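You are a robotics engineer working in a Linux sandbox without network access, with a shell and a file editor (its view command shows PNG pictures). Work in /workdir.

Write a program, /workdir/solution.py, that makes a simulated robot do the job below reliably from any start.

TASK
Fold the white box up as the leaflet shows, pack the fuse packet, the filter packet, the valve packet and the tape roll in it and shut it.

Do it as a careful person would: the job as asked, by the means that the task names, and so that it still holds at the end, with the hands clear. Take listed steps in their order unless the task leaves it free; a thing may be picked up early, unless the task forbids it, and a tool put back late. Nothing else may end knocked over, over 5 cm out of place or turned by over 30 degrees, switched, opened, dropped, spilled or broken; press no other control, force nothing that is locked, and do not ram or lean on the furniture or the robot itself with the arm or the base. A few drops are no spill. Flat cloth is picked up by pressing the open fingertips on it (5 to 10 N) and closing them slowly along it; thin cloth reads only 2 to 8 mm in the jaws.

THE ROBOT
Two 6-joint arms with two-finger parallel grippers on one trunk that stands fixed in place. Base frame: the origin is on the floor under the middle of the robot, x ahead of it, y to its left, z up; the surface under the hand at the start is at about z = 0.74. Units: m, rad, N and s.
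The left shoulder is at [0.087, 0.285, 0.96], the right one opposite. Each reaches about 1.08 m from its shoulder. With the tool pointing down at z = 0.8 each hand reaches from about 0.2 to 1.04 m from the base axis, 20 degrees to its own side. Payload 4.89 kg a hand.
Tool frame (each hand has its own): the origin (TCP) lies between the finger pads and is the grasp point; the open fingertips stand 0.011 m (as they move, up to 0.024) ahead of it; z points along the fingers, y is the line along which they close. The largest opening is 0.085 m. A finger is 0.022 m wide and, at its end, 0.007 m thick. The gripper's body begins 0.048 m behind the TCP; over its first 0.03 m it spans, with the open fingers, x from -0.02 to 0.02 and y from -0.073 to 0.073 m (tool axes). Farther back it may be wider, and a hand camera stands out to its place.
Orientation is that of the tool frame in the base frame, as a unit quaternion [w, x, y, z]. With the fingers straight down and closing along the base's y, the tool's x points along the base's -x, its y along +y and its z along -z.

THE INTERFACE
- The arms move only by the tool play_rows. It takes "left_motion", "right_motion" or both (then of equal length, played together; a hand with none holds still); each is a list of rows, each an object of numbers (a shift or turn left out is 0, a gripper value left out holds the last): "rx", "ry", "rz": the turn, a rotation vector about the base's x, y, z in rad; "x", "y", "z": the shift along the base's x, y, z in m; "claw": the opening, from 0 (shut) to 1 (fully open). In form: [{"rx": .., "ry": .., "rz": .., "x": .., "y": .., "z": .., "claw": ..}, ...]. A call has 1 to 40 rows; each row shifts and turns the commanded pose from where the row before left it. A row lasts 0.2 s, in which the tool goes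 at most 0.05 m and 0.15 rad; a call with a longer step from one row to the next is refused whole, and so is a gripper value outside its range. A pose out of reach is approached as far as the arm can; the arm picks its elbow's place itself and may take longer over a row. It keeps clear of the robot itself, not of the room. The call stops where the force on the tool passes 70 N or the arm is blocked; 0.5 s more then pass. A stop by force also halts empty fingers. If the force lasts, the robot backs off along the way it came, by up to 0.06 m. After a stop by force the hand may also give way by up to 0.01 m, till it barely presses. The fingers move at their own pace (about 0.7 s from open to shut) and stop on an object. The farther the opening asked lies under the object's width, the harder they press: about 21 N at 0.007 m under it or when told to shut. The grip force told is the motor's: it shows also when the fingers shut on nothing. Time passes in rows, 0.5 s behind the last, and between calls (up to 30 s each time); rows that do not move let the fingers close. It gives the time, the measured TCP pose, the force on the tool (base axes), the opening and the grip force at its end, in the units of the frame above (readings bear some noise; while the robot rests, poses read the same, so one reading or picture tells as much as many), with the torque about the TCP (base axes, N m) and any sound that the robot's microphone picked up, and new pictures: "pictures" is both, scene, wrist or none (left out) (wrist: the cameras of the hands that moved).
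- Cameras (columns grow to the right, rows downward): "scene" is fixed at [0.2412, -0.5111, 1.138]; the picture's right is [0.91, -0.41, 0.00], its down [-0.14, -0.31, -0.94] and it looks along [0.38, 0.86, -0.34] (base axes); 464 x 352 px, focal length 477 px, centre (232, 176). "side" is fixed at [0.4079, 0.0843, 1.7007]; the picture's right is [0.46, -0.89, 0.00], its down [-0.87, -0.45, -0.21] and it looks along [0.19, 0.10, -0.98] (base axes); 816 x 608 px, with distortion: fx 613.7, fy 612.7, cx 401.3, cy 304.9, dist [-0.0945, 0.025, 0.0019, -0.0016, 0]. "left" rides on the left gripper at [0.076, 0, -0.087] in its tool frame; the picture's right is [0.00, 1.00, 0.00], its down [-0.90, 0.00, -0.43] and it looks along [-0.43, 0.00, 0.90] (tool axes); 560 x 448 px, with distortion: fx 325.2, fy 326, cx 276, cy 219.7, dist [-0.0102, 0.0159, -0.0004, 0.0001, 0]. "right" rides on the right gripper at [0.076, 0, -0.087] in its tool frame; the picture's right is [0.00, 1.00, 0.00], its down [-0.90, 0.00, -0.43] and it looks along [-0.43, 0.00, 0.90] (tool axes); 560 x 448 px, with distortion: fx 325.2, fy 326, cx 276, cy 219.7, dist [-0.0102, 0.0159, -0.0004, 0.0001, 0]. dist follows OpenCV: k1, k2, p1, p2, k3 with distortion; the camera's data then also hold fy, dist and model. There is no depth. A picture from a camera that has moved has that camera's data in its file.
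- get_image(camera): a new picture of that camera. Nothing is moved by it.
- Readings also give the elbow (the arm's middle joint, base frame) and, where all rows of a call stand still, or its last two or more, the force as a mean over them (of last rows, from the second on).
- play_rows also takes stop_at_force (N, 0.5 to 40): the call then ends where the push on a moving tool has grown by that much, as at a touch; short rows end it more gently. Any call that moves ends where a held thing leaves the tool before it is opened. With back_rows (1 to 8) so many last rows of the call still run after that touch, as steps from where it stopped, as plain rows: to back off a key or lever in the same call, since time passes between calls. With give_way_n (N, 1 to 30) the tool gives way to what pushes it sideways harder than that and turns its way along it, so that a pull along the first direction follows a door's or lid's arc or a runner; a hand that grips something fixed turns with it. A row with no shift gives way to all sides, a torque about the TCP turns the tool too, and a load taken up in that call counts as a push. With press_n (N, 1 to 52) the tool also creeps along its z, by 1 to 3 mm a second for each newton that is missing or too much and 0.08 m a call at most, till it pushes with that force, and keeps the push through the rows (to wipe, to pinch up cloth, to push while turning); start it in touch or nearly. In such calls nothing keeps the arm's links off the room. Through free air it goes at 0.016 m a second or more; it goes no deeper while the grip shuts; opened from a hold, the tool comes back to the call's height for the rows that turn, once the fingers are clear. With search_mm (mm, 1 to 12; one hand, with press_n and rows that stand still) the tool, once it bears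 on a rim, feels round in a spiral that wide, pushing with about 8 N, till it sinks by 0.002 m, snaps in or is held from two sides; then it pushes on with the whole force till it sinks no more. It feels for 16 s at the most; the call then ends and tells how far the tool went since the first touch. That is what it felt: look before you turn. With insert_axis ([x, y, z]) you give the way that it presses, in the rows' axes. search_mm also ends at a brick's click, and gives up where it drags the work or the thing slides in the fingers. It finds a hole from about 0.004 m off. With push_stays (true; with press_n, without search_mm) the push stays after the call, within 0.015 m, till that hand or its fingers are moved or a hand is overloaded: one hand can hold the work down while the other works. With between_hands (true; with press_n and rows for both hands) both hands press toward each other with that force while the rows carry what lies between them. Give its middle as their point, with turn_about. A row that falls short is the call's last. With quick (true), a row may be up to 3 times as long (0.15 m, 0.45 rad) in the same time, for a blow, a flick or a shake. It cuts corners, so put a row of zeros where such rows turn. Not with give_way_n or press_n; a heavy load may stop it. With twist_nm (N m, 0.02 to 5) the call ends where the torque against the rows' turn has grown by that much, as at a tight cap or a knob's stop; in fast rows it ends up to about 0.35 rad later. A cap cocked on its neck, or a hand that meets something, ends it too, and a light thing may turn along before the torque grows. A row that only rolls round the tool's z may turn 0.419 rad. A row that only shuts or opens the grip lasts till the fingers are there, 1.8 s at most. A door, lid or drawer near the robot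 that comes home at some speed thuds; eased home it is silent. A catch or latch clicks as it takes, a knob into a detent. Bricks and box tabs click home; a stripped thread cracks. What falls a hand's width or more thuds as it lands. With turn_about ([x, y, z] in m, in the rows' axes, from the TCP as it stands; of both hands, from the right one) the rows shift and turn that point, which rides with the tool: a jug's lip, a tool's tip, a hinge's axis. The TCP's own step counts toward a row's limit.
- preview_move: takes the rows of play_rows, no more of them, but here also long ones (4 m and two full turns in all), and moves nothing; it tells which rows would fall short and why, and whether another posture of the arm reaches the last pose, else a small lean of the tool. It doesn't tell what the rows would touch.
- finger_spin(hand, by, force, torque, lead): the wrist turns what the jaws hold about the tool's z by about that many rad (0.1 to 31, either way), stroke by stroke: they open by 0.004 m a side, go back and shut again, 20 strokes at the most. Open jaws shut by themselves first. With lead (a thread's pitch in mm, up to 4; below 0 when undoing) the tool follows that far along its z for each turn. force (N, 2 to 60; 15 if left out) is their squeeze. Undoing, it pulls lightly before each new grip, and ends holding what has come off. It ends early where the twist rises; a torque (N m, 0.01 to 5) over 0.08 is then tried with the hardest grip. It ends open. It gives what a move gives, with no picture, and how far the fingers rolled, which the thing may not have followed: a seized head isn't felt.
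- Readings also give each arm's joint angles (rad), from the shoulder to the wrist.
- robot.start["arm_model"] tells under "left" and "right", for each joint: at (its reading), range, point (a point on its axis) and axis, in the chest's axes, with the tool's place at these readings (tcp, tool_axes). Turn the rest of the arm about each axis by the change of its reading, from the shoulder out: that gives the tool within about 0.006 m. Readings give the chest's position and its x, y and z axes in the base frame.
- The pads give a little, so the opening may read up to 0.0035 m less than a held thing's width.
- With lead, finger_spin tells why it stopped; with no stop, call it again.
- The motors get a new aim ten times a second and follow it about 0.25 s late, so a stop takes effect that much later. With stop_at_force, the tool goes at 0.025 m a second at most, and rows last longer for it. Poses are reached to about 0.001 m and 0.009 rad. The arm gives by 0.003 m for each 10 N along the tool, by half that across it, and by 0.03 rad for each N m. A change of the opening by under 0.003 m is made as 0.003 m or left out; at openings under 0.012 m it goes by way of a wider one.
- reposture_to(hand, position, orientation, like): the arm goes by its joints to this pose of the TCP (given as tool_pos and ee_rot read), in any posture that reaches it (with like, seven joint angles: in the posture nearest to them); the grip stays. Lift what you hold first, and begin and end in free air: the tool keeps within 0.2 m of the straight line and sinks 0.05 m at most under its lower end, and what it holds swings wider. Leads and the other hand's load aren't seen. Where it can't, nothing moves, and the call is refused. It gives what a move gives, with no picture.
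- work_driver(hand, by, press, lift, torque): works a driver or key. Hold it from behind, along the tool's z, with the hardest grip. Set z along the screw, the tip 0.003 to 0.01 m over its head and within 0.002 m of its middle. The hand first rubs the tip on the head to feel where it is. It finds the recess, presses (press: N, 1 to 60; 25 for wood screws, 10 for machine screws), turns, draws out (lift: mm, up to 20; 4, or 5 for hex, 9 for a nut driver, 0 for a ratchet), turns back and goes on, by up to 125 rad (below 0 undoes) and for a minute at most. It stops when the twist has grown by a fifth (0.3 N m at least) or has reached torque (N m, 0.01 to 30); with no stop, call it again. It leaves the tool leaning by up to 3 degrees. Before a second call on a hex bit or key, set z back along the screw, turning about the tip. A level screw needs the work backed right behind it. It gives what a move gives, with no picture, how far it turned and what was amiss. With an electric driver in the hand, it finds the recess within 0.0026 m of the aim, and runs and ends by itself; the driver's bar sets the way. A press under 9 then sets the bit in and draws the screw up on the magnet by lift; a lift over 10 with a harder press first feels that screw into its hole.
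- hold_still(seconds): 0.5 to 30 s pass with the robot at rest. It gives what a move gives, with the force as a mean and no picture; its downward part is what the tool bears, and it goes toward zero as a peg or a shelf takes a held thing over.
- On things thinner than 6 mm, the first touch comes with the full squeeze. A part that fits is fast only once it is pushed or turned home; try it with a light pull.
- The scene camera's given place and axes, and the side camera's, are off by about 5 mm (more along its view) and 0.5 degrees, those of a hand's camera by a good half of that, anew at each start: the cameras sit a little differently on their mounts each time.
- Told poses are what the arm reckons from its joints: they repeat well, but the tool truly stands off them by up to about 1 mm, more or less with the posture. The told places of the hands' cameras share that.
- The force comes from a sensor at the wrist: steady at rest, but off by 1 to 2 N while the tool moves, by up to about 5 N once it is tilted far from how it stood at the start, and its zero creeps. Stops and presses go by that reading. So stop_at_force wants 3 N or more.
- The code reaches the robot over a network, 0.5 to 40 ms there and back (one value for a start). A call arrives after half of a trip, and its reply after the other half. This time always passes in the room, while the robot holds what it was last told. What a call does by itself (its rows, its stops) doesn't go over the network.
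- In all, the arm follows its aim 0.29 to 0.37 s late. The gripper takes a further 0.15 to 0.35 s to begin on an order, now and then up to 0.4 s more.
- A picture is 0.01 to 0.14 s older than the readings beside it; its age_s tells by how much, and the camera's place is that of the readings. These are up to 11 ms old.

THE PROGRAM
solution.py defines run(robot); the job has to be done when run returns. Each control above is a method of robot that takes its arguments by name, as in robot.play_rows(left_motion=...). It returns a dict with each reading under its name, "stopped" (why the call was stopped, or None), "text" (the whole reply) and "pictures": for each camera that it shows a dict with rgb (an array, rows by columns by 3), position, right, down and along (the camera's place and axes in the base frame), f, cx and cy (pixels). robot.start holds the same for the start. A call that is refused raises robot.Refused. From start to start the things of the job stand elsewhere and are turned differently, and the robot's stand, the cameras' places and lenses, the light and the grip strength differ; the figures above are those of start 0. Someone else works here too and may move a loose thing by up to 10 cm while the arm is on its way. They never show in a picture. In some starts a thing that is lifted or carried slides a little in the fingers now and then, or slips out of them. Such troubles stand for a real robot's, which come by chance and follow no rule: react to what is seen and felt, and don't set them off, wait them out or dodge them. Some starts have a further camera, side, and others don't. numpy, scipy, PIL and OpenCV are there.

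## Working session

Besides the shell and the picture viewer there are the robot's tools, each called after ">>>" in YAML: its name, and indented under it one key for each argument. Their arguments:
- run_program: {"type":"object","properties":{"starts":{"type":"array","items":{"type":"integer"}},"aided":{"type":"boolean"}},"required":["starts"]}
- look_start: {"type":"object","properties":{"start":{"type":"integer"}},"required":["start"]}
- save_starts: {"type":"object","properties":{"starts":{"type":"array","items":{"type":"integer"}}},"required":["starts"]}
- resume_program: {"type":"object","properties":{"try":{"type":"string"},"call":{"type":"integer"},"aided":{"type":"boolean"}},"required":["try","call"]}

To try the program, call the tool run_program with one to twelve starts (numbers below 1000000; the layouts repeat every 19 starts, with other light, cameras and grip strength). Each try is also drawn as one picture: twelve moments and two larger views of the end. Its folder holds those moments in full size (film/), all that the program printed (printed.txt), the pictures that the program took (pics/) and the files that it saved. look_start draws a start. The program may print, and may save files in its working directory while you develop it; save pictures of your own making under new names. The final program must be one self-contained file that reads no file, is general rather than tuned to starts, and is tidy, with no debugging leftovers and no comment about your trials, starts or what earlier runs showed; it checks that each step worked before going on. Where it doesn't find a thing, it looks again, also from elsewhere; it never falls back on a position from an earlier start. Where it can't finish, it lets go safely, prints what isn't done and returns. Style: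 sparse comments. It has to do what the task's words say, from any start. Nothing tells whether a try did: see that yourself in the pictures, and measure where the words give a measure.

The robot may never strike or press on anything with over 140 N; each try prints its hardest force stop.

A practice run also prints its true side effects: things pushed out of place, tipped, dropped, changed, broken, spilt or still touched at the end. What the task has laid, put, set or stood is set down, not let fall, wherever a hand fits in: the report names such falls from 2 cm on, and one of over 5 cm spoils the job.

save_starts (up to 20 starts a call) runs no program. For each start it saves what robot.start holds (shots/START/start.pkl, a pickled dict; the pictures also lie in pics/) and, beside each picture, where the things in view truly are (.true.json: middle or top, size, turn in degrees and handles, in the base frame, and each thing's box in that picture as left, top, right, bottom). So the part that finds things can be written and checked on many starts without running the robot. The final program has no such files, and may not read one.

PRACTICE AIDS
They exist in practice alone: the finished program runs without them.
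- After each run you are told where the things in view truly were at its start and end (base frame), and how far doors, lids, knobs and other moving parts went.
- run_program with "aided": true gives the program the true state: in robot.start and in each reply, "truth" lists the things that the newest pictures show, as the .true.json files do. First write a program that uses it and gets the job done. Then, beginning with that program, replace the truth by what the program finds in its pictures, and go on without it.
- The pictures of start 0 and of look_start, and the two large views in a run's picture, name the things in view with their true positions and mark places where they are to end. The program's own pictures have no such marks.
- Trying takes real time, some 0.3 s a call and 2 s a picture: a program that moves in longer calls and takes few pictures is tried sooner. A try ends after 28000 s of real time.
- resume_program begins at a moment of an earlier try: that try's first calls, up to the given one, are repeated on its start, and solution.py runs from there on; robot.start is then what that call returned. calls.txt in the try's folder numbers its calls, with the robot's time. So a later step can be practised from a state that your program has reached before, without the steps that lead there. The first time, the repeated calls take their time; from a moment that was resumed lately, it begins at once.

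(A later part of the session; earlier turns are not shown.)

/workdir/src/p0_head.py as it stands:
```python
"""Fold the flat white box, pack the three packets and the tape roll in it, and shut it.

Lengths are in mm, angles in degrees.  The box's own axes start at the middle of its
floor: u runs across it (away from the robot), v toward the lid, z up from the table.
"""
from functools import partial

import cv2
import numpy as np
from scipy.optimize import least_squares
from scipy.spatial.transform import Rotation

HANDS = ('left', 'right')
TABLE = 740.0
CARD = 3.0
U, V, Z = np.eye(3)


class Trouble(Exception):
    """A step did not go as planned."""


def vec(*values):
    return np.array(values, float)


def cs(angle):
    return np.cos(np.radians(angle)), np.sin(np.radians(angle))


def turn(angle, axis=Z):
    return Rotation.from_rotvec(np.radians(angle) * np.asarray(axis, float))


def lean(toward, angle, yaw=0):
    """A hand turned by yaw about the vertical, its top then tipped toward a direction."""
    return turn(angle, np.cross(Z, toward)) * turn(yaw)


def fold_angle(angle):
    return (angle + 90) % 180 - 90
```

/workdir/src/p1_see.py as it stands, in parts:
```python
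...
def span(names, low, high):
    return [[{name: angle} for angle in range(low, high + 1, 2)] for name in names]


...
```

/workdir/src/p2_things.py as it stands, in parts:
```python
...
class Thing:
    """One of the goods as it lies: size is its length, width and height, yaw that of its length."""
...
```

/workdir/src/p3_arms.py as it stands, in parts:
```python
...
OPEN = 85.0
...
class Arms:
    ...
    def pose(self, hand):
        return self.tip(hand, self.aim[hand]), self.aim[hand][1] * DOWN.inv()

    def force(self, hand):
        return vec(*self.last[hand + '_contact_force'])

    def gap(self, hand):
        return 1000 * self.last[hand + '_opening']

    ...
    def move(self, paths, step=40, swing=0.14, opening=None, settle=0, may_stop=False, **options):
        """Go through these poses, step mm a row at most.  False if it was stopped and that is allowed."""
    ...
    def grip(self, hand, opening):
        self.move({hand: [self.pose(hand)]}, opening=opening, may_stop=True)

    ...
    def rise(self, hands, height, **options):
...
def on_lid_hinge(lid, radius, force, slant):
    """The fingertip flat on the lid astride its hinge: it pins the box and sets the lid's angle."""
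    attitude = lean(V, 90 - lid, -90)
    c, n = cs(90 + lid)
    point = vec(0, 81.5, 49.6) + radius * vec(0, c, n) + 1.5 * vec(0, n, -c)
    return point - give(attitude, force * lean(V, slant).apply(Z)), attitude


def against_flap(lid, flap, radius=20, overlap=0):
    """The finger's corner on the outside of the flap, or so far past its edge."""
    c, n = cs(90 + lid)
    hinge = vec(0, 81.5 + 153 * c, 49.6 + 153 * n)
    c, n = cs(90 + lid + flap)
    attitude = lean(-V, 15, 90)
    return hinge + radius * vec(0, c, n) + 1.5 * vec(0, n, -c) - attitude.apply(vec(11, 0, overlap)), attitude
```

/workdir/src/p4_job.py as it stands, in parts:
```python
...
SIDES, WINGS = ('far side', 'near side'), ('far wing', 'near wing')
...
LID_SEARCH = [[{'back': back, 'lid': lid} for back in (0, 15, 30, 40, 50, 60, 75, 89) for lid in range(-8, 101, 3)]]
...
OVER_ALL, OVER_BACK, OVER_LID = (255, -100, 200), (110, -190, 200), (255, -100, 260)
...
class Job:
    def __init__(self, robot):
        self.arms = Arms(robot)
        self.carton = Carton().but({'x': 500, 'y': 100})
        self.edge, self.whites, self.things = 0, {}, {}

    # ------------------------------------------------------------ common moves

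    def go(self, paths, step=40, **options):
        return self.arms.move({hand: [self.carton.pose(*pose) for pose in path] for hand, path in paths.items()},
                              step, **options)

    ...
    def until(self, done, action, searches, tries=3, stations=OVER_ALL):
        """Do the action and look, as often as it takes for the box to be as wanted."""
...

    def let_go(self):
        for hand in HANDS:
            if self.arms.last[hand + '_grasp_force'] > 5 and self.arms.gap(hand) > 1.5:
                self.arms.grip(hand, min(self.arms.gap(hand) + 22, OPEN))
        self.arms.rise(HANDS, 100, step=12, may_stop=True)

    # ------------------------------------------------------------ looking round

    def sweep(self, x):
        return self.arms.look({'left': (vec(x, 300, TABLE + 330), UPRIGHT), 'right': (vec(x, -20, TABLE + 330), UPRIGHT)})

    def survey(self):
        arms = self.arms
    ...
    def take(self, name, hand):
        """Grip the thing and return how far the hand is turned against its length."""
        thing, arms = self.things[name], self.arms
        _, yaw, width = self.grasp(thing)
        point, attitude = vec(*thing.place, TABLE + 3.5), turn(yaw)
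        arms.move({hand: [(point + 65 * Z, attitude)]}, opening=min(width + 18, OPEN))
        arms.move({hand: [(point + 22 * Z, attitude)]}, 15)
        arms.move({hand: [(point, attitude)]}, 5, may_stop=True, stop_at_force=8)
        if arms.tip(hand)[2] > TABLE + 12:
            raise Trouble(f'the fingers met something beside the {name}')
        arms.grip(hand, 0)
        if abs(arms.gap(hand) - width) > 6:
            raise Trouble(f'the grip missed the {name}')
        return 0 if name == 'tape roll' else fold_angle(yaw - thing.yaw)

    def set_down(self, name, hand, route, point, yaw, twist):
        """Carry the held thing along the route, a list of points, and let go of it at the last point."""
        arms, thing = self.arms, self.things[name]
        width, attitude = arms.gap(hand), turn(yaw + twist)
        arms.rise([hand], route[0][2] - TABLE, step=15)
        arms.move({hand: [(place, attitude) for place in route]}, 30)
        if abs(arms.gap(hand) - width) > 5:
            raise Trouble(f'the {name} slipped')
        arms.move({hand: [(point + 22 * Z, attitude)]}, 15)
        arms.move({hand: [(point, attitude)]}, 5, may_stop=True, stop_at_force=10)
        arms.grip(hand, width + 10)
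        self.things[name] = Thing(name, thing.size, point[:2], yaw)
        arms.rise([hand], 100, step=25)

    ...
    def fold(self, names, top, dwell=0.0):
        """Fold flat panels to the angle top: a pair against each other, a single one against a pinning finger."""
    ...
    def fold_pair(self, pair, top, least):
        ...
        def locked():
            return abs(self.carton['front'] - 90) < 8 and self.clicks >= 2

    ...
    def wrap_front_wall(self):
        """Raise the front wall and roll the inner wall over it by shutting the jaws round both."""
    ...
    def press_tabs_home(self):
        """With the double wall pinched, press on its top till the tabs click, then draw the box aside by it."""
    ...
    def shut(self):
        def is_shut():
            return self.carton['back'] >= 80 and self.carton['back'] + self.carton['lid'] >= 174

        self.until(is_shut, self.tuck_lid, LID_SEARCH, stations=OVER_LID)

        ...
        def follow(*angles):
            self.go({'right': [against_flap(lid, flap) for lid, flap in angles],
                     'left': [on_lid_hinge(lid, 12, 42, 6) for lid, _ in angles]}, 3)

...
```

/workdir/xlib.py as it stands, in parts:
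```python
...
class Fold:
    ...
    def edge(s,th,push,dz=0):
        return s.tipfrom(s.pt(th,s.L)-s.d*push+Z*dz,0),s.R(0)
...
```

```bash
cd /workdir && sed -n 300,570p src/p4_job.py; cat src/dev_hook.py; cat mk2.sh; cat x.py
```

```text
        creases = {CREASES[name][0]: CREASES[name][1] for name in names}
        starts = {hand: crease.at_edge(0, -8) for hand, crease in creases.items()}
        worker, _, spot, attitude = CREASES[names[0]]
        if len(names) == 1:
            self.hover({**starts, other(worker): (vec(*spot), attitude)})
            self.hold(other(worker), spot, attitude, 47)
        else:
            self.hover(starts)

        def trace(path, step):
            self.go({hand: path(crease) for hand, crease in creases.items()}, step)

        squeeze = 10 + 2 * len(names)
        trace(lambda c: [c.at_edge(0, -8, 8)], 14)
        trace(lambda c: [c.at_edge(0, -8, -0.7)], 3)
        trace(lambda c: [c.at_edge(0, squeeze, -0.7)] + c.lifting(squeeze), 4)
        trace(lambda c: [c.over(angle) for angle in np.linspace(100, top, 1 + int(top - 93) // 8)], 3)
        if dwell:
            self.arms.wait(dwell)
        trace(lambda c: [c.over(angle) for angle in np.linspace(top, 90, 5)]
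              + [c.at_edge(90, -12, -10), c.at_edge(45, -12, -5)], 10)

    def fold_pair(self, pair, top, least):
        def again():
            behind = [name for name in pair if self.carton[name] < least]
            alike = abs(self.carton[pair[0]] - self.carton[pair[1]]) < 15
            self.fold(pair if alike else behind[:1], top, dwell=6)

        searches = span(pair, -10, 130) + span([ear for ear in EARS if PANELS[ear].parent in pair], -60, 30)
        self.until(lambda: min(self.carton[name] for name in pair) >= least, again, searches, tries=5)

    def fold_sides(self):
        self.fold_pair(SIDES, 170, 83)

    def fold_ears(self):
        for end, sv, worker, top, dwell, least in (('front', -1, 'right', 155, 1, 68), ('back', 1, 'left', 160, 5, 86)):
            ears = {f'far {end} ear': 1, f'near {end} ear': -1}

            def push():
                spot, attitude = (0, -48 * sv), lean(-sv * V, 30)
                for count, name in enumerate(name for name in ears if self.carton[name] < least):
                    first = min(self.carton[name] - 28, 45)
                    finger = partial(behind_ear, ears[name], sv)
                    if count == 0:
                        self.hover({worker: finger(first), other(worker): (vec(*spot), attitude)})
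                        self.hold(other(worker), spot, attitude, 22)
                    self.go({worker: [finger(first, 90), finger(first, 60)]})
                    self.go({worker: [finger(angle) for angle in np.linspace(first, top, 15)]}, 12)
                    self.arms.wait(dwell)
                    self.go({worker: [finger(angle) for angle in np.linspace(top, 50, 6)] + [finger(50, 90)]}, 20)

            self.until(lambda: min(self.carton[name] for name in ears) >= least, push,
                       span(SIDES, 60, 105) + span(ears, -60, 120), stations=OVER_BACK if end == 'back' else OVER_ALL)

    def fold_inner_wall(self):
        self.until(lambda: self.carton['inner'] >= 70, lambda: self.fold(['inner'], 165, dwell=1), span(['inner'], -10, 130))

    def lock_front_wall(self):
        def locked():
            return abs(self.carton['front'] - 90) < 8 and self.clicks >= 2

        def roll():
            self.clicks = 0
            self.wrap_front_wall()
            self.press_tabs_home()

        self.clicks = 0
        self.until(locked, roll, span(['front'], 0, 100))

    def wrap_front_wall(self):
        """Raise the front wall and roll the inner wall over it by shutting the jaws round both."""
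        spot, attitude = (0, 25), lean(V, 35)
        self.go({'left': [(vec(*spot, 90), attitude)], 'right': [on_inner_wall(0, 8, 90)]}, opening=0)
        self.hold('left', spot, attitude, 30)
        if self.carton['front'] < 18:
            self.go({'right': [on_inner_wall(0, 8, 70)]}, opening=38, settle=3)
            self.go({'right': [on_inner_wall(0, 8)]}, 14)
            self.arms.grip('right', 0)
            self.go({'right': [on_inner_wall(*at) for at in ((10, 2), (20, -3), (30, -8), (40, -12), (50, -16), (60, -20))]}, 4)
            self.go({'right': [on_inner_wall(45, -17), on_inner_wall(25, -12)]}, 6)
            self.arms.grip('right', OPEN)
            self.go({'right': [on_inner_wall(25, -12, 40)]})
        else:
            self.go({'right': [jaws(vec(0, -160, 110), 10, OPEN)]})
        self.go({'right': [jaws(vec(0, v, z), tilt, OPEN) for v, z, tilt in ((-150, 40, 20), (-135, 20, 45), (-122, 8, 45))]}, 20)
        points = [vec(0, -115, 10), vec(0, -111, 17)] + [front_face(angle, 36) for angle in (45, 66, 82)]
        self.go({'right': [jaws(point, 55, OPEN) for point in points]}, 4)
        closing = [jaws(front_face(82, 36), 55, 48)]
        closing += [jaws_round_wall(*at) for at in ((82, 85, 35), (82, 105, 34), (82, 130, 32), (85, 150, 28))]
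        for pose in closing + [jaws(vec(0, -84, 24), 0, 14), jaws(vec(0, -82.5, 20), 0, 0)]:
            if not any(self.go({'right': [pose]}, 4, swing=0.06, may_stop=True) for _ in range(3)):
                raise Trouble('the inner wall jams')
        self.go({'right': [(vec(0, -78, 12), UPRIGHT)]}, 4)
        self.carton = self.carton.but(LOCKED)

    def press_tabs_home(self):
        """With the double wall pinched, press on its top till the tabs click, then draw the box aside by it."""
        arms = self.arms
        arms.rise(['left'], 90, step=20)
        attitude = lean(turn(20).apply(U), 38)

        def finger(height):
            return reaching(vec(60, -77, height), attitude, -Z)

        self.go({'left': [finger(90), finger(58)]}, 25)
        before, free = arms.clicks, arms.force('left')[2]
        for height in range(48, 28, -3):
            self.go({'left': [finger(height)]}, 2)
            if arms.force('left')[2] - free > 45 or arms.clicks - before >= 2:
                break
        self.clicks = arms.clicks - before
        self.go({'left': [finger(90), (vec(60, 120, 120), UPRIGHT)]}, 25)
        if self.clicks >= 2:
            self.carton = self.carton.but({'y': -50, 'yaw': 0})
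            self.go({'right': [(vec(0, -78, 13), UPRIGHT)]}, 12)
        arms.grip('right', 34)

    def crease_lid(self):
        self.fold_pair(WINGS, 178, 88)
        self.until(lambda: self.carton['flap'] >= 40, lambda: self.fold(['flap'], 108), span(['flap'], -10, 130))

    def raise_back_wall(self):
        def push():
            spot, attitude = (0, 15), lean(-V, 20, 90)
            self.go({'right': [(vec(*spot, 100), attitude)], 'left': [(vec(0, 330, 200), turn(-45))]}, opening=0)
            self.hold('right', spot, attitude, 20)
            if self.carton['back'] < 8:
                self.go({'left': [on_flap(0, 70)]}, opening=34)
                self.go({'left': [on_flap(0)]}, 14)
                self.arms.grip('left', 0)
                self.go({'left': [on_flap(angle) for angle in (10, 20, 30, 45, 58, 40, 22)]}, 12)
                self.arms.grip('left', 42)
                self.go({'left': [on_flap(22, 70), (vec(0, 330, 150), turn(-45))]})
            point, attitude = behind_lid(11, 5, 140)
            self.go({'left': [(point + vec(0, 50, 60), attitude), (point + 45 * V, attitude)]}, 25, opening=0)
            self.go({'left': [behind_lid(*at) for at in ((12, 5, 135), (22, 14, 135), (35, 20, 130), (52, 24, 125),
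                                                         (66, 24, 90), (80, 22, 45), (90, 18, 20), (93, 16, 18))]}, 15)
            self.arms.wait(4)
            point, attitude = behind_lid(40, 6, 120)
            self.go({'left': [behind_lid(75, 16, 40), behind_lid(60, 14, 80), (point, attitude),
                              (point + 70 * V, attitude)]}, 15)
            self.arms.rise(['left'], 240)

        self.until(lambda: self.carton['back'] >= 30, push, LID_SEARCH, stations=OVER_LID)

    # ------------------------------------------------------------ packing and shutting

    def stow(self, name, hand, twist):
        if abs(twist) > 45:
            return not self.park(name, hand, twist)
        u, v = SLOTS[name]
        route = [vec(u, -135, 32), vec(u, -135, 64), vec(u, v, 64)]
        if self.carton.local(self.arms.tip(hand))[1] > -135:
            route = route[2:]
        self.set_down(name, hand, list(self.carton.world(route)), self.carton.world(vec(u, v, CARD + 3.5)),
                      self.carton['yaw'] + 90, twist)
        return True

    def is_packed(self, name):
        thing = self.things[name]
        u, v, _ = self.carton.local(thing.corners()).T
        return thing.flat and np.abs(u).max() < 76 and -62 < v.min() and v.max() < 74

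    def pack(self):
        for _ in range(4):
            for name in GOODS:
                if not self.is_packed(name):
                    self.fetch(name, self.stow)
            views = self.arms.look({'right': self.carton.pose(vec(0, 0, 170), turn(90))})
            for name in GOODS:
                self.things[name] = find_thing(name, views, self.whites, self.edge)
                if self.things[name] is None:
                    self.search(name)
            if all(map(self.is_packed, GOODS)):
                return self.inspect(LID_SEARCH, stations=OVER_LID)
        raise Trouble('not everything lies in the box')

    def shut(self):
        def is_shut():
            return self.carton['back'] >= 80 and self.carton['back'] + self.carton['lid'] >= 174

        self.until(is_shut, self.tuck_lid, LID_SEARCH, stations=OVER_LID)

    def tuck_lid(self):
        self.bring_lid_over()
        if self.guide_flap_in():
            self.press_lid_home()
        self.go({'left': [(vec(0, 190, 120), turn(-90))], 'right': [(vec(0, -200, 120), lean(-V, 30, 90))]}, 20)
        self.arms.wait(4)

    def bring_lid_over(self):
        """The right hand holds the box by its front wall till the left one pins it through the lid."""
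        slant = lean(-V, 42, 90)
        wall = reaching(vec(0, -70.9, 51), slant, -Z)[0]
        back, lid = self.carton['back'], self.carton['lid']
        if lid < 25:
            path = [behind_lid(*at) for at in ((back, lid, 130), (65, 12, 130), (85, 18, 115), (90, 30, 90),
                                               (90, 45, 70), (90, 54, 55, 34))]
            path += [on_lid_hinge(55, 35, 5, 35), on_lid_hinge(55, 20, 8, 25)]
        else:
            path = [behind_lid(angle, lid, 14, 34) for angle in np.linspace(back, 90, 4)]
        point, attitude = path[0]
        self.go({'right': [(wall + 40 * Z, slant)], 'left': [(vec(0, point[1] + 70, 240), attitude)]}, opening=0)
        self.go({'right': [(wall + 4 * Z, slant)], 'left': [(point + 70 * V, attitude)]}, 25)
        self.go({'right': [(wall - 10 * Z, slant)]}, 3)
        self.go({'left': path}, 10)
        self.go({'left': [on_lid_hinge(55, 12, 14, 18), on_lid_hinge(55, 12, 42, 14)]}, 5)
        self.go({'right': [(wall + 3 * Z, slant)]}, 4)
        self.go({'right': [(vec(0, -140, 70), lean(-V, 30, 90))]})
        self.go({'left': [on_lid_hinge(68, 12, 42, 8)]}, 5, swing=0.05)

    def guide_flap_in(self):
        """Bend the flap back past the wall's inner edge and lower the lid.  False if the flap is not felt."""
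        def follow(*angles):
            self.go({'right': [against_flap(lid, flap) for lid, flap in angles],
                     'left': [on_lid_hinge(lid, 12, 42, 6) for lid, _ in angles]}, 3)

        first = min(self.carton['flap'], 50)
        point, attitude = against_flap(68, first)
        self.go({'right': [(vec(0, -140, point[2] + 10), attitude), (point + vec(0, -6, 8), attitude)]}, 20, settle=2)
        free = self.arms.force('right')
        follow((68, first), (68, 70), (68, 90), (69, 106))
        felt = (free - self.arms.force('right')) @ turn(self.carton['yaw']).apply(V) > 3
        if felt:
            follow((73, 108), (77, 107), (80, 104))
        point = self.carton.local(self.arms.pose('right')[0])
        self.go({'right': [(point + vec(0, -25, 5), attitude), (vec(0, -140, point[2] + 5), attitude)]}, 8)
        return felt

    def press_lid_home(self):
        attitude = lean(-V, 30, 90)
        self.go({'right': [(vec(0, -110, 105), attitude), (vec(0, -50, 100), attitude)]})
        self.go({'right': [(vec(0, -50, z), attitude) for z in (80, 62)],
                 'left': [on_lid_hinge(lid, 12, 42, 4) for lid in (82, 88)]}, 4)
        self.go({'right': [(vec(0, -50, 53), attitude)]}, 3)
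        self.arms.wait(5)
        self.go({'left': [on_lid_hinge(90, 10, -20, 0)]}, 4)
        self.go({'right': [(vec(0, -50, 75), attitude)]}, 3)


STEPS = (
    ('finding the box and the goods', Job.survey),
    ('putting the goods aside', Job.clear_goods),
    ('laying the blank straight', Job.square_blank),
    ('folding the sides up', Job.fold_sides),
    ('folding the ears in', Job.fold_ears),
    ('creasing the inner wall', Job.fold_inner_wall),
    ('rolling the front wall over and locking it', Job.lock_front_wall),
    ('creasing the wings and the flap', Job.crease_lid),
    ('raising the back wall', Job.raise_back_wall),
    ('packing the goods', Job.pack),
    ('shutting the lid', Job.shut),
)


def run(robot):
    job = Job(robot)
    for index, (_, step) in enumerate(STEPS):
        try:
            step(job)
        except (Trouble, robot.Refused) as trouble:
            job.let_go()
            print(f'Stopped: {trouble}.  Not done:', '; '.join(name for name, _ in STEPS[index:]))
            return
    print('The box is folded, packed and shut.')


# ---- DEV HOOK
import json, time
np.set_printoptions(precision=1, suppress=True, linewidth=200)
TN = {'front': 'front wall', 'rim': 'wall top', 'inner': 'inner wall', 'back': 'back wall', 'lid': 'lid', 'flap': 'lid flap'}
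for _w, _t in (('far', 'right'), ('near', 'left')):
    TN.update({f'{_w} side': f'{_t} side', f'{_w} front ear': f'{_t} front ear', f'{_w} back ear': f'{_t} back ear', f'{_w} wing': f'{_t} lid wing'})
def short(n): return ''.join(w[0] for w in n.split()) if ' ' in n else n[:3]
class Proxy:
    shots = 0
    def __init__(s, robot, n):
        s.r, s.n, s.start, s.Refused, s.truth, s.log = robot, n, robot.start, robot.Refused, {}, open('moves.txt', 'w')
    def __getattr__(s, name):
        def call(**kw):
            out = getattr(s.r, name)(**kw); s.n += 1
            s.shots += bool(out.get('pictures'))
            if out.get('truth'): s.truth = {t['name']: t for t in out['truth']}
            extra = [l for l in out['text'].split('\n') if l and not l.startswith(('left_', 'right_', 'clock', 'chest', 'left joints', 'right joints', 'stops so far', 'picture', 'left:', 'right:'))]
            if (extra and not kw.get('stop_at_force') and 'pictures' not in kw and name != 'get_image') or any('heard' in l for l in extra): print(f'  [{s.n}]', ' | '.join(extra)[:160])
            if 'left_tool_pos' in out and JOB:
                j = JOB[0]; t = []
                for h in HANDS:
                    w, x, y, z = out[h + '_ee_rot']
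                    t.append(f"{h[0].upper()}{j.carton.local(j.arms.tip(h, (1000 * vec(*out[h + '_tool_pos']), Rotation.from_quat([x, y, z, w]))))} F{vec(*out[h + '_contact_force'])} o{out[h + '_opening'] * 1000:.1f}")
                import inspect as I
                st = [f.function for f in I.stack(0) if f.function not in ('call', 'move', 'go', '<genexpr>', 'trace', 'run', '<module>', '<lambda>', 'until')][:2]
                print(s.n, out['clock'], *st, *t, *extra, file=s.log, flush=True)
            return out
        return call
JOB = []
def report(job, names):
    c, tr = job.carton, job.arms.robot.truth
    b = tr.get('white box')
    s = f"({c['x']:.1f},{c['y']:.1f},{c['yaw']:.1f})" + (f" true({b['centre'][0]*1000:.0f},{b['centre'][1]*1000:.0f},{b['yaw']:.0f})" if b else '')
    for n in TN:
        t = tr.get('white box ' + TN[n])
        if n in names or (t and abs(t['now'] - c[n]) > 6): s += f" {short(n)}={c[n]:.0f}" + (f"/{t['now']:.0f}" if t else '')
    return s
_measure = measure
def measure(expected, views, searches):
    t0 = time.process_time(); c = _measure(expected, views, searches); ranges = [n for q in searches for n in q[0]]; JOB[0].carton = c
    tot, cnt = support(c, views)
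    print(f'  see[{JOB[0].arms.robot.n}]', report(JOB[0], ranges), f'sup {tot/max(cnt,1):.2f}x{cnt}')
    json.dump({'expected': expected.state, 'ranges': ranges, 'got': c.state, 'mounts': {h: list(m) for h, m in JOB[0].arms.mounts.items()}, 'truth': JOB[0].arms.robot.truth, 'shot': JOB[0].arms.robot.shots}, open(f'see{JOB[0].arms.robot.n}.json', 'w'))
    return c
_find = find_thing
def find_thing(name, views, whites, edge):
    t = _find(name, views, whites, edge); tr = JOB[0].arms.robot.truth.get(name)
    bad = t is None or not t.sure or not t.flat or (tr and np.abs(t.place - 1000 * vec(*tr['centre'][:2])).max() > 4)
    if bad and len(views) < 3: print(f'  {short(name)}{name[1]}[{JOB[0].arms.robot.n}]', t and (t.place, round(t.yaw), t.flat, t.sure), tr and (tr['centre'], tr['yaw'], tr['tilt']))
    return t
def dump(job):
    a = job.arms
    return dict(carton=job.carton.state, edge=float(job.edge), whites={h: list(map(float, w)) for h, w in job.whites.items()},
                things={n: t and [list(t.size), list(t.place), float(t.yaw)] for n, t in job.things.items()}, height=a.height,
                mounts={h: list(m) for h, m in a.mounts.items()})
def load(job, d):
    job.carton, job.edge, job.whites = Carton(d['carton']), d['edge'], {h: vec(*w) for h, w in d['whites'].items()}
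    job.things = {n: t and Thing(n, *t) for n, t in d['things'].items()}
    job.arms.height = d['height']; job.arms.mounts = {h: vec(*m) for h, m in d['mounts'].items()}
def run(robot):
    p = Proxy(robot, RESUME['call'] if RESUME else 0)
    if 'left_tool_pos' not in p.start: p.start = p.hold_still(seconds=0.5)
    job = Job(p); JOB.append(job); saved = {}
    if RESUME: load(job, RESUME['state'])
    for index, (name, step) in enumerate(STEPS):
        if index < (RESUME['step'] if RESUME else 0): continue
        saved[index] = dict(step=index, call=p.n, state=dump(job)); json.dump(saved, open('steps.json', 'w'))
        if index > LAST: return
        print(f"#{index} {step.__name__} [{p.n}] t={job.arms.last['clock']:.0f}")
        try:
            step(job)
            if index in (0, 2): print('  ', report(job, ()), 'edge', job.edge, {h[0]: round(v, 1) for h, v in job.arms.height.items()})
        except (Trouble, robot.Refused) as trouble:
            job.let_go(); print('STOPPED', trouble); return
    print('DONE', job.arms.last['clock'])
#!/bin/bash
# mk2.sh            -> final
# mk2.sh dev LAST [RUNDIRPREFIX STEP]
cd /workdir; cat src/p0_head.py src/p1_see.py src/p2_things.py src/p3_arms.py src/p4_job.py > solution.py
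if [ "$1" = dev ]; then
  cat src/dev_hook.py >> solution.py
  python3 - "$@" >> solution.py <<'P'
import sys,json,glob
a=sys.argv[1:]
print('LAST =',a[1] if len(a)>1 else 99)
if len(a)>2:
    d=sorted(glob.glob(f'runs/{a[2]}*'))[0]; r=json.load(open(d+'/steps.json'))[a[3]]
    print('RESUME =',repr(r)); sys.stderr.write(f"{d} call {r['call']}\n")
else: print('RESUME = None')
P
  [ -n "$EXTRA" ] && cat $EXTRA >> solution.py
fi
python3 -m py_compile solution.py
RESUME['state']['carton'].update(LOCKED, x=439.2, y=-49.7, yaw=0)
TOP, RC, D = 120, 12, 26
def sh(job, t=''):
    job.arms.robot.get_image(camera='side'); T = job.arms.robot.truth; a = job.arms; c = job.carton
    print(t, c.local(1000 * vec(*T['white box']['centre']))[:2] if 'white box' in T else '', [T.get('white box ' + k, {}).get('now') for k in ('back wall', 'lid', 'lid flap')], *[f"{c.local(a.tip(h))[1:]}{a.force(h)[1:]}" for h in HANDS])
def crease(self):
    self.fold_pair(WINGS, 178, 88)
    self.until(lambda: self.carton['flap'] >= 40, lambda: self.fold(['flap'], TOP, dwell=2), span(['flap'], -10, 130))
def shut(self):
    self.bring_lid_over(); sh(self, 'over')
    f = self.carton['flap']
    point, attitude = against_flap(68, f, D)
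    self.go({'right': [(vec(0, -140, point[2] + 8), attitude), (point + vec(0, -10, 8), attitude)]}, 20, settle=2); sh(self, 'pre')
    for at in ((68, f + 5, D), (68, f + 15, D), (68, 90, D), (69, 104, D), (73, 106, D), (78, 104, D)):
        self.go({'right': [against_flap(*at)], 'left': [on_lid_hinge(at[0], RC, 42, 6)]}, 3); sh(self, np.array(at))
    self.go({'left': [on_lid_hinge(86, RC, 42, 4)]}, 3, swing=0.05); sh(self, 'lead')
    point = self.carton.local(self.arms.pose('right')[0])
    self.go({'right': [(point + vec(0, -25, 5), attitude), (vec(0, -140, point[2] + 5), attitude)]}, 8); sh(self, 'off')
    self.press_lid_home(); sh(self, 'home')
    self.go({'left': [(vec(0, 190, 120), turn(-90))], 'right': [(vec(0, -200, 120), lean(-V, 30, 90))]}, 20)
    self.arms.wait(20); self.inspect(LID_SEARCH, OVER_LID)
STEPS = STEPS[:7] + (('', crease), STEPS[8], ('', shut))
```

```bash
cd /workdir && python3 - <<'E'
import re
p='src/p4_job.py'; s=open(p).read()
def rep(a,b,n=1):
    global s
    assert s.count(a)>=1,a
    s=s.replace(a,b) if n==0 else s.replace(a,b,n)
rep("""        self.edge, self.whites, self.things = 0, {}, {}
""","""        self.edge, self.whites, self.things = 0, {}, {}
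        self.carrier, self.tabs_home = None, False
""")
rep("""    def let_go(self):
        for hand in HANDS:
            if self.arms.last[hand + '_grasp_force'] > 5 and self.arms.gap(hand) > 1.5:
                self.arms.grip(hand, min(self.arms.gap(hand) + 22, OPEN))
        self.arms.rise(HANDS, 100, step=12, may_stop=True)
""","""    def let_go(self):
        \"\"\"Set down what is being carried, open the jaws that hold something and lift both hands.\"\"\"
        arms = self.arms
        for hand in HANDS:
            if hand == self.carrier and arms.gap(hand) > 10:
                point, attitude = arms.pose(hand)
                arms.move({hand: [(vec(*point[:2], TABLE + 3.5), attitude)]}, 5, may_stop=True, stop_at_force=8)
            if arms.last[hand + '_grasp_force'] > 5 and arms.gap(hand) > 1.5:
                arms.grip(hand, min(arms.gap(hand) + 22, OPEN))
        self.carrier = None
        arms.rise(HANDS, 100, step=12, may_stop=True)
""")
rep("""        return 0 if name == 'tape roll' else fold_angle(yaw - thing.yaw)
""","""        self.carrier = hand
        return 0 if name == 'tape roll' else fold_angle(yaw - thing.yaw)
""")
rep("""        self.things[name] = Thing(name, thing.size, point[:2], yaw)
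""","""        self.carrier, self.things[name] = None, Thing(name, thing.size, point[:2], yaw)
""")
rep("""        def locked():
            return abs(self.carton['front'] - 90) < 8 and self.clicks >= 2

        def roll():
            self.clicks = 0
            self.wrap_front_wall()
            self.press_tabs_home()

        self.clicks = 0
        self.until(locked, roll, span(['front'], 0, 100))
""","""        def roll():
            self.tabs_home = False
            self.wrap_front_wall()
            self.press_tabs_home()

        self.until(lambda: self.tabs_home and abs(self.carton['front'] - 90) < 8, roll, span(['front'], 0, 100))
""")
rep("""        self.clicks = arms.clicks - before
""","""        self.tabs_home = arms.clicks - before >= 2
""")
rep("""        if self.clicks >= 2:
""","""        if self.tabs_home:
""")
rep("""        self.fold_pair(WINGS, 178, 88)
        self.until(lambda: self.carton['flap'] >= 40, lambda: self.fold(['flap'], 108), span(['flap'], -10, 130))
""","""        \"\"\"The wings get a full crease; the flap keeps some spring, which later holds the lid shut.\"\"\"
        def crease_flap():
            rest = self.carton['flap']
            self.fold(['flap'], 120 + (2 * (60 - rest) if rest > 45 else 0), dwell=2)

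        self.fold_pair(WINGS, 178, 88)
        self.until(lambda: self.carton['flap'] >= 56, crease_flap, span(['flap'], -10, 130))
""")
rep("""        self.until(is_shut, self.tuck_lid, LID_SEARCH, stations=OVER_LID)
""","""        self.until(is_shut, self.tuck_lid, LID_SEARCH + span(['flap'], 40, 100), stations=OVER_LID)
""")
rep("""        first = min(self.carton['flap'], 50)
        point, attitude = against_flap(68, first)
        self.go({'right': [(vec(0, -140, point[2] + 10), attitude), (point + vec(0, -6, 8), attitude)]}, 20, settle=2)
        free = self.arms.force('right')
        follow((68, first), (68, 70), (68, 90), (69, 106))
        felt = (free - self.arms.force('right')) @ turn(self.carton['yaw']).apply(V) > 3
        if felt:
            follow((73, 108), (77, 107), (80, 104))
""","""        point, attitude = against_flap(68, 58)
        self.go({'right': [(vec(0, -140, point[2] + 8), attitude), (point + vec(0, -10, 8), attitude)]}, 20, settle=2)
        free = self.arms.force('right')
        follow((68, 64), (68, 76), (68, 90), (69, 103))
        felt = (free - self.arms.force('right')) @ turn(self.carton['yaw']).apply(V) > 2
        if felt:
            follow((73, 104), (78, 102))
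            self.go({'left': [on_lid_hinge(86, 12, 42, 4)]}, 3, swing=0.05)
""")
rep("""for lid in (82, 88)]}, 4)""","""for lid in (86, 88)]}, 4)""")
open(p,'w').write(s)
p='src/p3_arms.py'; s=open(p).read()
rep('''def against_flap(lid, flap, radius=20, overlap=0):
    """The finger's corner on the outside of the flap, or so far past its edge."""''','''def against_flap(lid, flap, radius=26):
    """The finger's corner on the outside of the flap."""''')
rep("attitude.apply(vec(11, 0, overlap)), attitude","attitude.apply(11 * U), attitude")
open(p,'w').write(s)
E
./mk2.sh dev 99
```

```text
(no output)
```

>>> run_program:
  starts: [2,3,4]
  aided: true

```text
start 2: the program ran to its end; ended at 654 s after 271 calls; force stops 0; side effects: none; picture: runs/052_start2/film.png
truly, at the start (base frame, m): white box middle [0.413, 0.128, 0.741], turned 32.0 degrees; fuse packet middle [0.537, 0.309, 0.748], turned -94.0 degrees; white box inside top [0.412, 0.13, 0.743], turned 32.0 degrees; filter packet middle [0.6, 0.208, 0.749], turned 98.0 degrees; valve packet middle [0.681, 0.055, 0.749], turned 112.0 degrees; tape roll middle [0.67, -0.068, 0.748], turned -32.0 degrees; heater bar middle [0.658, -0.26, 0.746], turned 0.0 degrees; drip tray middle [0.658, -0.305, 0.747], turned 0.0 degrees; oblong gasket middle [0.658, -0.365, 0.746], turned 0.0 degrees; white box right lid wing middle [0.392, 0.362, 0.741], turned to 0.0 degrees (shut 90.0, open 0.0); dark lid middle [0.658, -0.453, 0.752], turned 0.0 degrees; white box right back ear middle [0.456, 0.279, 0.741], turned to 0.0 degrees (shut 90.0, open 0.0); white box lid middle [0.304, 0.304, 0.741], turned to -0.0 degrees (shut 90.0, open 0.0); white box right side middle [0.511, 0.189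, 0.741], turned to 0.0 degrees (shut 90.0, open 0.0); white box lid flap middle [0.254, 0.385, 0.741], turned to 0.0 degrees (shut 90.0, open 0.0); white box back wall middle [0.357, 0.218, 0.741], turned to -0.0 degrees (shut 90.0, open 0.0)
truly, at the end (base frame, m): white box middle [0.392, -0.056, 0.741], turned 1.0 degrees; fuse packet middle [0.358, -0.023, 0.751], turned -89.0 degrees; white box inside top [0.392, -0.055, 0.743], turned 1.0 degrees; filter packet middle [0.425, -0.021, 0.752], turned -89.0 degrees; valve packet middle [0.359, -0.084, 0.752], turned -89.0 degrees; tape roll middle [0.426, -0.084, 0.751], turned 61.0 degrees; white box wall top middle [0.394, -0.135, 0.79], turned to 77.6 degrees (shut 90.0, open 0.0); white box lid middle [0.392, -0.049, 0.788], turned to 93.8 degrees (shut 90.0, open 0.0); white box inner wall middle [0.393, -0.131, 0.767], turned to 101.4 degrees (shut 90.0, open 0.0); white box front wall middle [0.394, -0.138, 0.766], turned to 89.6 degrees (shut 90.0, open 0.0); white box lid flap middle [0.393, -0.127, 0.766], turned to 86.0 degrees (shut 90.0, open 0.0); white box right front ear middle [0.456, -0.134, 0.765], turned to 89.6 degrees (shut 90.0, open 0.0); white box left front ear middle [0.332, -0.136, 0.765], turned to 89.6 degrees (shut 90.0, open 0.0); white box right lid wing middle [0.477, -0.05, 0.769], turned to 94.6 degrees (shut 90.0, open 0.0); white box left lid wing middle [0.307, -0.054, 0.769], turned to 96.2 degrees (shut 90.0, open 0.0); white box right side middle [0.483, -0.055, 0.766], turned to 90.7 degrees (shut 90.0, open 0.0)
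truly, parts that move: white box right lid wing turns from 90 (shut) to 0 (open) degrees: 0 at the start, 0 to 160.5 on the way, 94.6 at the end; white box right back ear turns from 90 (shut) to 0 (open) degrees: 0 at the start, -54.6 to 159.7 on the way, 91.2 at the end; white box lid turns from 90 (shut) to 0 (open) degrees: -0 at the start, -0.2 to 93.8 on the way, 93.8 at the end; white box right side turns from 90 (shut) to 0 (open) degrees: 0 at the start, 0 to 155.7 on the way, 90.7 at the end; white box lid flap turns from 90 (shut) to 0 (open) degrees: 0 at the start, 0 to 112.1 on the way, 86 at the end; white box back wall turns from 90 (shut) to 0 (open) degrees: -0 at the start, -0.7 to 91 on the way, 87.6 at the end; white box inner wall turns from 90 (shut) to 0 (open) degrees: -0 at the start, -0 to 152 on the way, 101.4 at the end; white box wall top turns from 90 (shut) to 0 (open) degrees: -0 at the start, -0 to 80 on the way, 77.6 at the end
#0 survey [0] t=0
   (413.4,126.9,31.7) true(413,128,32) edge 238.0 {'l': 0.0, 'r': 0.0}
#1 clear_goods [4] t=11
#2 square_blank [51] t=108
  see[80] (390.4,19.2,-0.1) true(390,21,0) sup 0.78x558
   (390.4,19.2,-0.1) true(390,21,0) edge 238.0 {'l': np.float64(0.1), 'r': np.float64(0.3)}
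#3 fold_sides [80] t=178
  see[89] (393.3,19.5,1.0) true(393,21,1) fs=90/90 ffe=-27/-25 fbe=-27 ns=89/90 nfe=-26/-24 nbe=-22 sup 0.86x669
#4 fold_ears [89] t=210
  see[103] (392.5,21.1,0.4) true(392,23,0) fs=86/86 ffe=86/84 ns=86/87 nfe=84/81 sup 0.91x578
  see[117] (392.8,21.5,0.3) true(392,22,0) fs=86/86 fbe=94/94 ns=86 nbe=94/93 sup 0.84x441
#5 fold_inner_wall [117] t=288
  see[129] (390.6,22.5,0.5) true(390,24,1) inn=87/83 sup 0.84x595
#6 lock_front_wall [129] t=321
  [146] stopped in row 5 (right hand): the held thing left the tool; the commanded pose is now the measured one
  [157] heard: click, click
  see[162] (391.4,-48.3,0.3) true(391,-47,0) fro=90/90 sup 0.88x533
#7 crease_lid [162] t=384
  see[171] (392.9,-48.6,1.3) true(392,-47,1) fw=94/95 nw=96/96 sup 0.86x518
  see[183] (392.6,-49.7,1.3) true(392,-50,1) fla=63/62 sup 0.86x484
#8 raise_back_wall [183] t=445
  see[200] (392.0,-50.4,1.3) true(391,-51,1) bac=44 lid=-3/0 sup 0.69x507
#9 pack [200] t=492
  see[247] (392.0,-50.4,1.3) true(391,-51,1) bac=45 lid=-3/0 sup 0.69x508
#10 shut [247] t=592
  see[271] (392.1,-55.8,1.0) true(392,-56,1) bac=89 lid=93/94 fla=50/86 sup 0.80x343
DONE 653.7

start 3: the program ran to its end; ended at 685 s after 285 calls; force stops 0; side effects: none; picture: runs/052_start3/film.png
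truly, at the start (base frame, m): white box middle [0.48, 0.042, 0.741], turned -33.0 degrees; fuse packet middle [0.628, 0.405, 0.748], turned -148.0 degrees; white box inside top [0.481, 0.043, 0.743], turned -33.0 degrees; filter packet middle [0.658, 0.211, 0.752], turned -173.0 degrees; valve packet middle [0.727, 0.181, 0.752], turned -84.0 degrees; tape roll middle [0.728, 0.042, 0.748], turned 120.0 degrees; white box lid flap middle [0.646, 0.294, 0.741], turned to 0.0 degrees (shut 90.0, open 0.0); white box left lid wing middle [0.507, 0.275, 0.741], turned to 0.0 degrees (shut 90.0, open 0.0); white box lid middle [0.593, 0.214, 0.741], turned to 0.0 degrees (shut 90.0, open 0.0); white box right front ear middle [0.517, -0.111, 0.741], turned to 0.0 degrees (shut 90.0, open 0.0); white box right side middle [0.576, -0.022, 0.741], turned to 0.0 degrees (shut 90.0, open 0.0); white box left back ear middle [0.441, 0.193, 0.741], turned to 0.0 degrees (shut 90.0, open 0.0); white box wall top middle [0.406, -0.069, 0.741], turned to 0.0 degrees (shut 90.0, open 0.0); white box right lid wing middle [0.683, 0.159, 0.741], turned to -0.0 degrees (shut 90.0, open 0.0); white box front wall middle [0.422, -0.046, 0.741], turned to -0.0 degrees (shut 90.0, open 0.0); white box inner wall middle [0.392, -0.092, 0.741], turned to 0.0 degrees (shut 90.0, open 0.0)
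truly, at the end (base frame, m): white box middle [0.441, -0.11, 0.741], turned 0.0 degrees; fuse packet middle [0.409, -0.073, 0.751], turned -91.0 degrees; white box inside top [0.441, -0.109, 0.743], turned 0.0 degrees; filter packet middle [0.475, -0.074, 0.752], turned -91.0 degrees; valve packet middle [0.409, -0.137, 0.752], turned 90.0 degrees; tape roll middle [0.475, -0.135, 0.751], turned -154.0 degrees; white box wall top middle [0.441, -0.189, 0.79], turned to 85.7 degrees (shut 90.0, open 0.0); white box lid middle [0.441, -0.103, 0.788], turned to 93.9 degrees (shut 90.0, open 0.0); white box inner wall middle [0.441, -0.185, 0.766], turned to 93.4 degrees (shut 90.0, open 0.0); white box front wall middle [0.441, -0.192, 0.766], turned to 89.4 degrees (shut 90.0, open 0.0); white box lid flap middle [0.441, -0.181, 0.766], turned to 85.8 degrees (shut 90.0, open 0.0); white box left front ear middle [0.378, -0.189, 0.766], turned to 89.6 degrees (shut 90.0, open 0.0); white box right front ear middle [0.503, -0.189, 0.766], turned to 89.6 degrees (shut 90.0, open 0.0); white box left lid wing middle [0.356, -0.106, 0.769], turned to 95.6 degrees (shut 90.0, open 0.0); white box right lid wing middle [0.526, -0.106, 0.769], turned to 95.3 degrees (shut 90.0, open 0.0); white box left side middle [0.349, -0.11, 0.766], turned to 89.7 degrees (shut 90.0, open 0.0)
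truly, parts that move: white box lid flap turns from 90 (shut) to 0 (open) degrees: 0 at the start, 0 to 110.3 on the way, 85.8 at the end; white box left lid wing turns from 90 (shut) to 0 (open) degrees: 0 at the start, 0 to 162 on the way, 95.6 at the end; white box lid turns from 90 (shut) to 0 (open) degrees: 0 at the start, -1.8 to 93.9 on the way, 93.9 at the end; white box right front ear turns from 90 (shut) to 0 (open) degrees: 0 at the start, -49.4 to 155.6 on the way, 89.6 at the end; white box right side turns from 90 (shut) to 0 (open) degrees: 0 at the start, 0 to 154.3 on the way, 89.7 at the end; white box left back ear turns from 90 (shut) to 0 (open) degrees: 0 at the start, -65.4 to 159.3 on the way, 90.1 at the end; white box wall top turns from 90 (shut) to 0 (open) degrees: 0 at the start, 0 to 88.4 on the way, 85.7 at the end; white box right lid wing turns from 90 (shut) to 0 (open) degrees: -0 at the start, -0 to 161.5 on the way, 95.3 at the end
#0 survey [0] t=0
   (480.5,42.2,-33.5) true(480,42,-33) edge 290.0 {'l': 0.0, 'r': 0.0}
#1 clear_goods [4] t=11
#2 square_blank [49] t=105
  see[70] (440.0,20.5,-0.1) true(440,21,0) sup 0.75x534
   (440.0,20.5,-0.1) true(440,21,0) edge 290.0 {'l': np.float64(0.5), 'r': np.float64(0.0)}
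#3 fold_sides [70] t=158
  see[79] (439.6,21.0,0.7) true(439,21,1) fs=89/90 ffe=-24/-22 fbe=-24 ns=91/92 nfe=-32/-30 nbe=-46 sup 0.86x650
#4 fold_ears [79] t=189
  see[93] (438.5,22.7,-0.2) true(438,23,0) fs=86/86 ffe=87/85 ns=86/88 nfe=83/82 sup 0.90x545
  see[107] (439.0,23.1,-0.2) true(438,23,0) fs=86/87 fbe=93/92 ns=87 nbe=95/93 sup 0.84x426
#5 fold_inner_wall [107] t=269
  see[119] (436.4,25.5,-0.1) true(436,26,0) inn=85/82 sup 0.84x569
#6 lock_front_wall [119] t=302
  [136] stopped in row 5 (right hand): the held thing left the tool; the commanded pose is now the measured one
  [149] heard: click, click
  see[154] (437.3,-48.3,-0.1) true(436,-48,0) fro=96/90 sup 0.71x567
#7 crease_lid [154] t=367
  see[163] (441.1,-49.7,0.3) true(442,-49,1) fro=96/90 fw=95/96 nw=95/96 sup 0.71x561
  see[175] (442.7,-51.4,0.8) true(441,-53,1) fro=96/90 fla=62/60 sup 0.68x540
#8 raise_back_wall [175] t=428
  see[192] (441.6,-51.2,-0.1) true(441,-53,1) fro=96/90 bac=81 lid=94/0 sup 0.45x389
#9 pack [192] t=475
Interrupted: the grip missed the fuse packet
  see[246] (441.6,-51.1,-0.0) true(441,-53,1) fro=96/90 bac=78 lid=97/0 sup 0.42x391
#10 shut [246] t=586
  see[261] (438.7,-103.8,-0.2) true(440,-105,0) fro=96/89 rim=78/88 inn=100/91 bac=32 lid=-2/-1 fla=55/56 sup 0.68x546
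  see[285] (442.4,-112.2,0.1) true(441,-110,0) fro=96/89 rim=78/86 inn=100/93 bac=85 lid=93/94 fla=28/86 sup 0.78x410
DONE 685.1

start 4: the program ran to its end; ended at 106 s after 52 calls; force stops 0; side effects: none; picture: runs/052_start4/film.png
truly, at the start (base frame, m): white box middle [0.652, -0.004, 0.741], turned -31.0 degrees; fuse packet middle [0.827, 0.084, 0.751], turned 60.0 degrees; white box inside top [0.653, -0.003, 0.743], turned -31.0 degrees; filter packet middle [0.637, 0.329, 0.749], turned -10.0 degrees; valve packet middle [0.829, -0.042, 0.749], turned 56.0 degrees; tape roll middle [0.788, 0.168, 0.751], turned 56.0 degrees; white box inner wall middle [0.57, -0.141, 0.741], turned to -0.0 degrees (shut 90.0, open 0.0); white box wall top middle [0.584, -0.118, 0.741], turned to -0.0 degrees (shut 90.0, open 0.0); white box front wall middle [0.598, -0.095, 0.741], turned to -0.0 degrees (shut 90.0, open 0.0); white box left front ear middle [0.498, -0.037, 0.742], turned to -0.0 degrees (shut 90.0, open 0.0); white box right front ear middle [0.696, -0.156, 0.741], turned to -0.0 degrees (shut 90.0, open 0.0); white box left lid wing middle [0.67, 0.23, 0.741], turned to 0.0 degrees (shut 90.0, open 0.0); white box left back ear middle [0.608, 0.146, 0.741], turned to 0.0 degrees (shut 90.0, open 0.0); white box left side middle [0.553, 0.055, 0.741], turned to 0.0 degrees (shut 90.0, open 0.0); white box right side middle [0.752, -0.064, 0.741], turned to 0.0 degrees (shut 90.0, open 0.0); white box lid middle [0.759, 0.173, 0.741], turned to 0.0 degrees (shut 90.0, open 0.0)
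truly, at the end (base frame, m): white box middle [0.652, -0.004, 0.741], turned -31.0 degrees; fuse packet middle [0.458, -0.345, 0.748], turned 0.0 degrees; white box inside top [0.653, -0.003, 0.743], turned -31.0 degrees; filter packet middle [0.537, -0.346, 0.749], turned 0.0 degrees; valve packet middle [0.456, -0.27, 0.749], turned 0.0 degrees; tape roll middle [0.535, -0.271, 0.748], turned 58.0 degrees; white box inner wall middle [0.57, -0.141, 0.741], turned to 0.0 degrees (shut 90.0, open 0.0); white box wall top middle [0.584, -0.118, 0.741], turned to 0.0 degrees (shut 90.0, open 0.0); white box right front ear middle [0.696, -0.156, 0.741], turned to 0.0 degrees (shut 90.0, open 0.0); white box front wall middle [0.598, -0.095, 0.741], turned to 0.0 degrees (shut 90.0, open 0.0); oblong gasket middle [0.808, -0.365, 0.746], turned 0.0 degrees; drip tray middle [0.808, -0.305, 0.747], turned 0.0 degrees; heater bar middle [0.808, -0.26, 0.746], turned 0.0 degrees; dark lid middle [0.808, -0.453, 0.752], turned 0.0 degrees; white box left front ear middle [0.498, -0.037, 0.741], turned to 0.0 degrees (shut 90.0, open 0.0); white box right side middle [0.752, -0.064, 0.741], turned to 0.0 degrees (shut 90.0, open 0.0)
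truly, parts that move: white box inner wall turns from 90 (shut) to 0 (open) degrees: -0 at the start, -0 to -0 on the way, 0 at the end; white box wall top turns from 90 (shut) to 0 (open) degrees: -0 at the start, -0 to -0 on the way, 0 at the end; white box front wall turns from 90 (shut) to 0 (open) degrees: -0 at the start, -0 to -0 on the way, 0 at the end; white box left front ear turns from 90 (shut) to 0 (open) degrees: -0 at the start, -0 to -0 on the way, 0 at the end; white box right front ear turns from 90 (shut) to 0 (open) degrees: -0 at the start, -0 to -0 on the way, 0 at the end; white box left lid wing turns from 90 (shut) to 0 (open) degrees: 0 at the start, 0 to 0 on the way, 0 at the end; white box left back ear turns from 90 (shut) to 0 (open) degrees: 0 at the start, 0 to 0 on the way, 0 at the end; white box left side turns from 90 (shut) to 0 (open) degrees: 0 at the start, 0 to 0 on the way, 0 at the end
#0 survey [0] t=0
   (651.9,-5.4,-30.9) true(652,-4,-31) edge 386.0 {'l': 0.0, 'r': 0.0}
#1 clear_goods [4] t=10
#2 square_blank [51] t=104
  [52] left hand out of reach, approached as far as the arm can: row 3 (row 3: joint 3 at its end (1 is at the shoulder); short by 0.033 m and 0.0 rad)
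STOPPED out of reach
```

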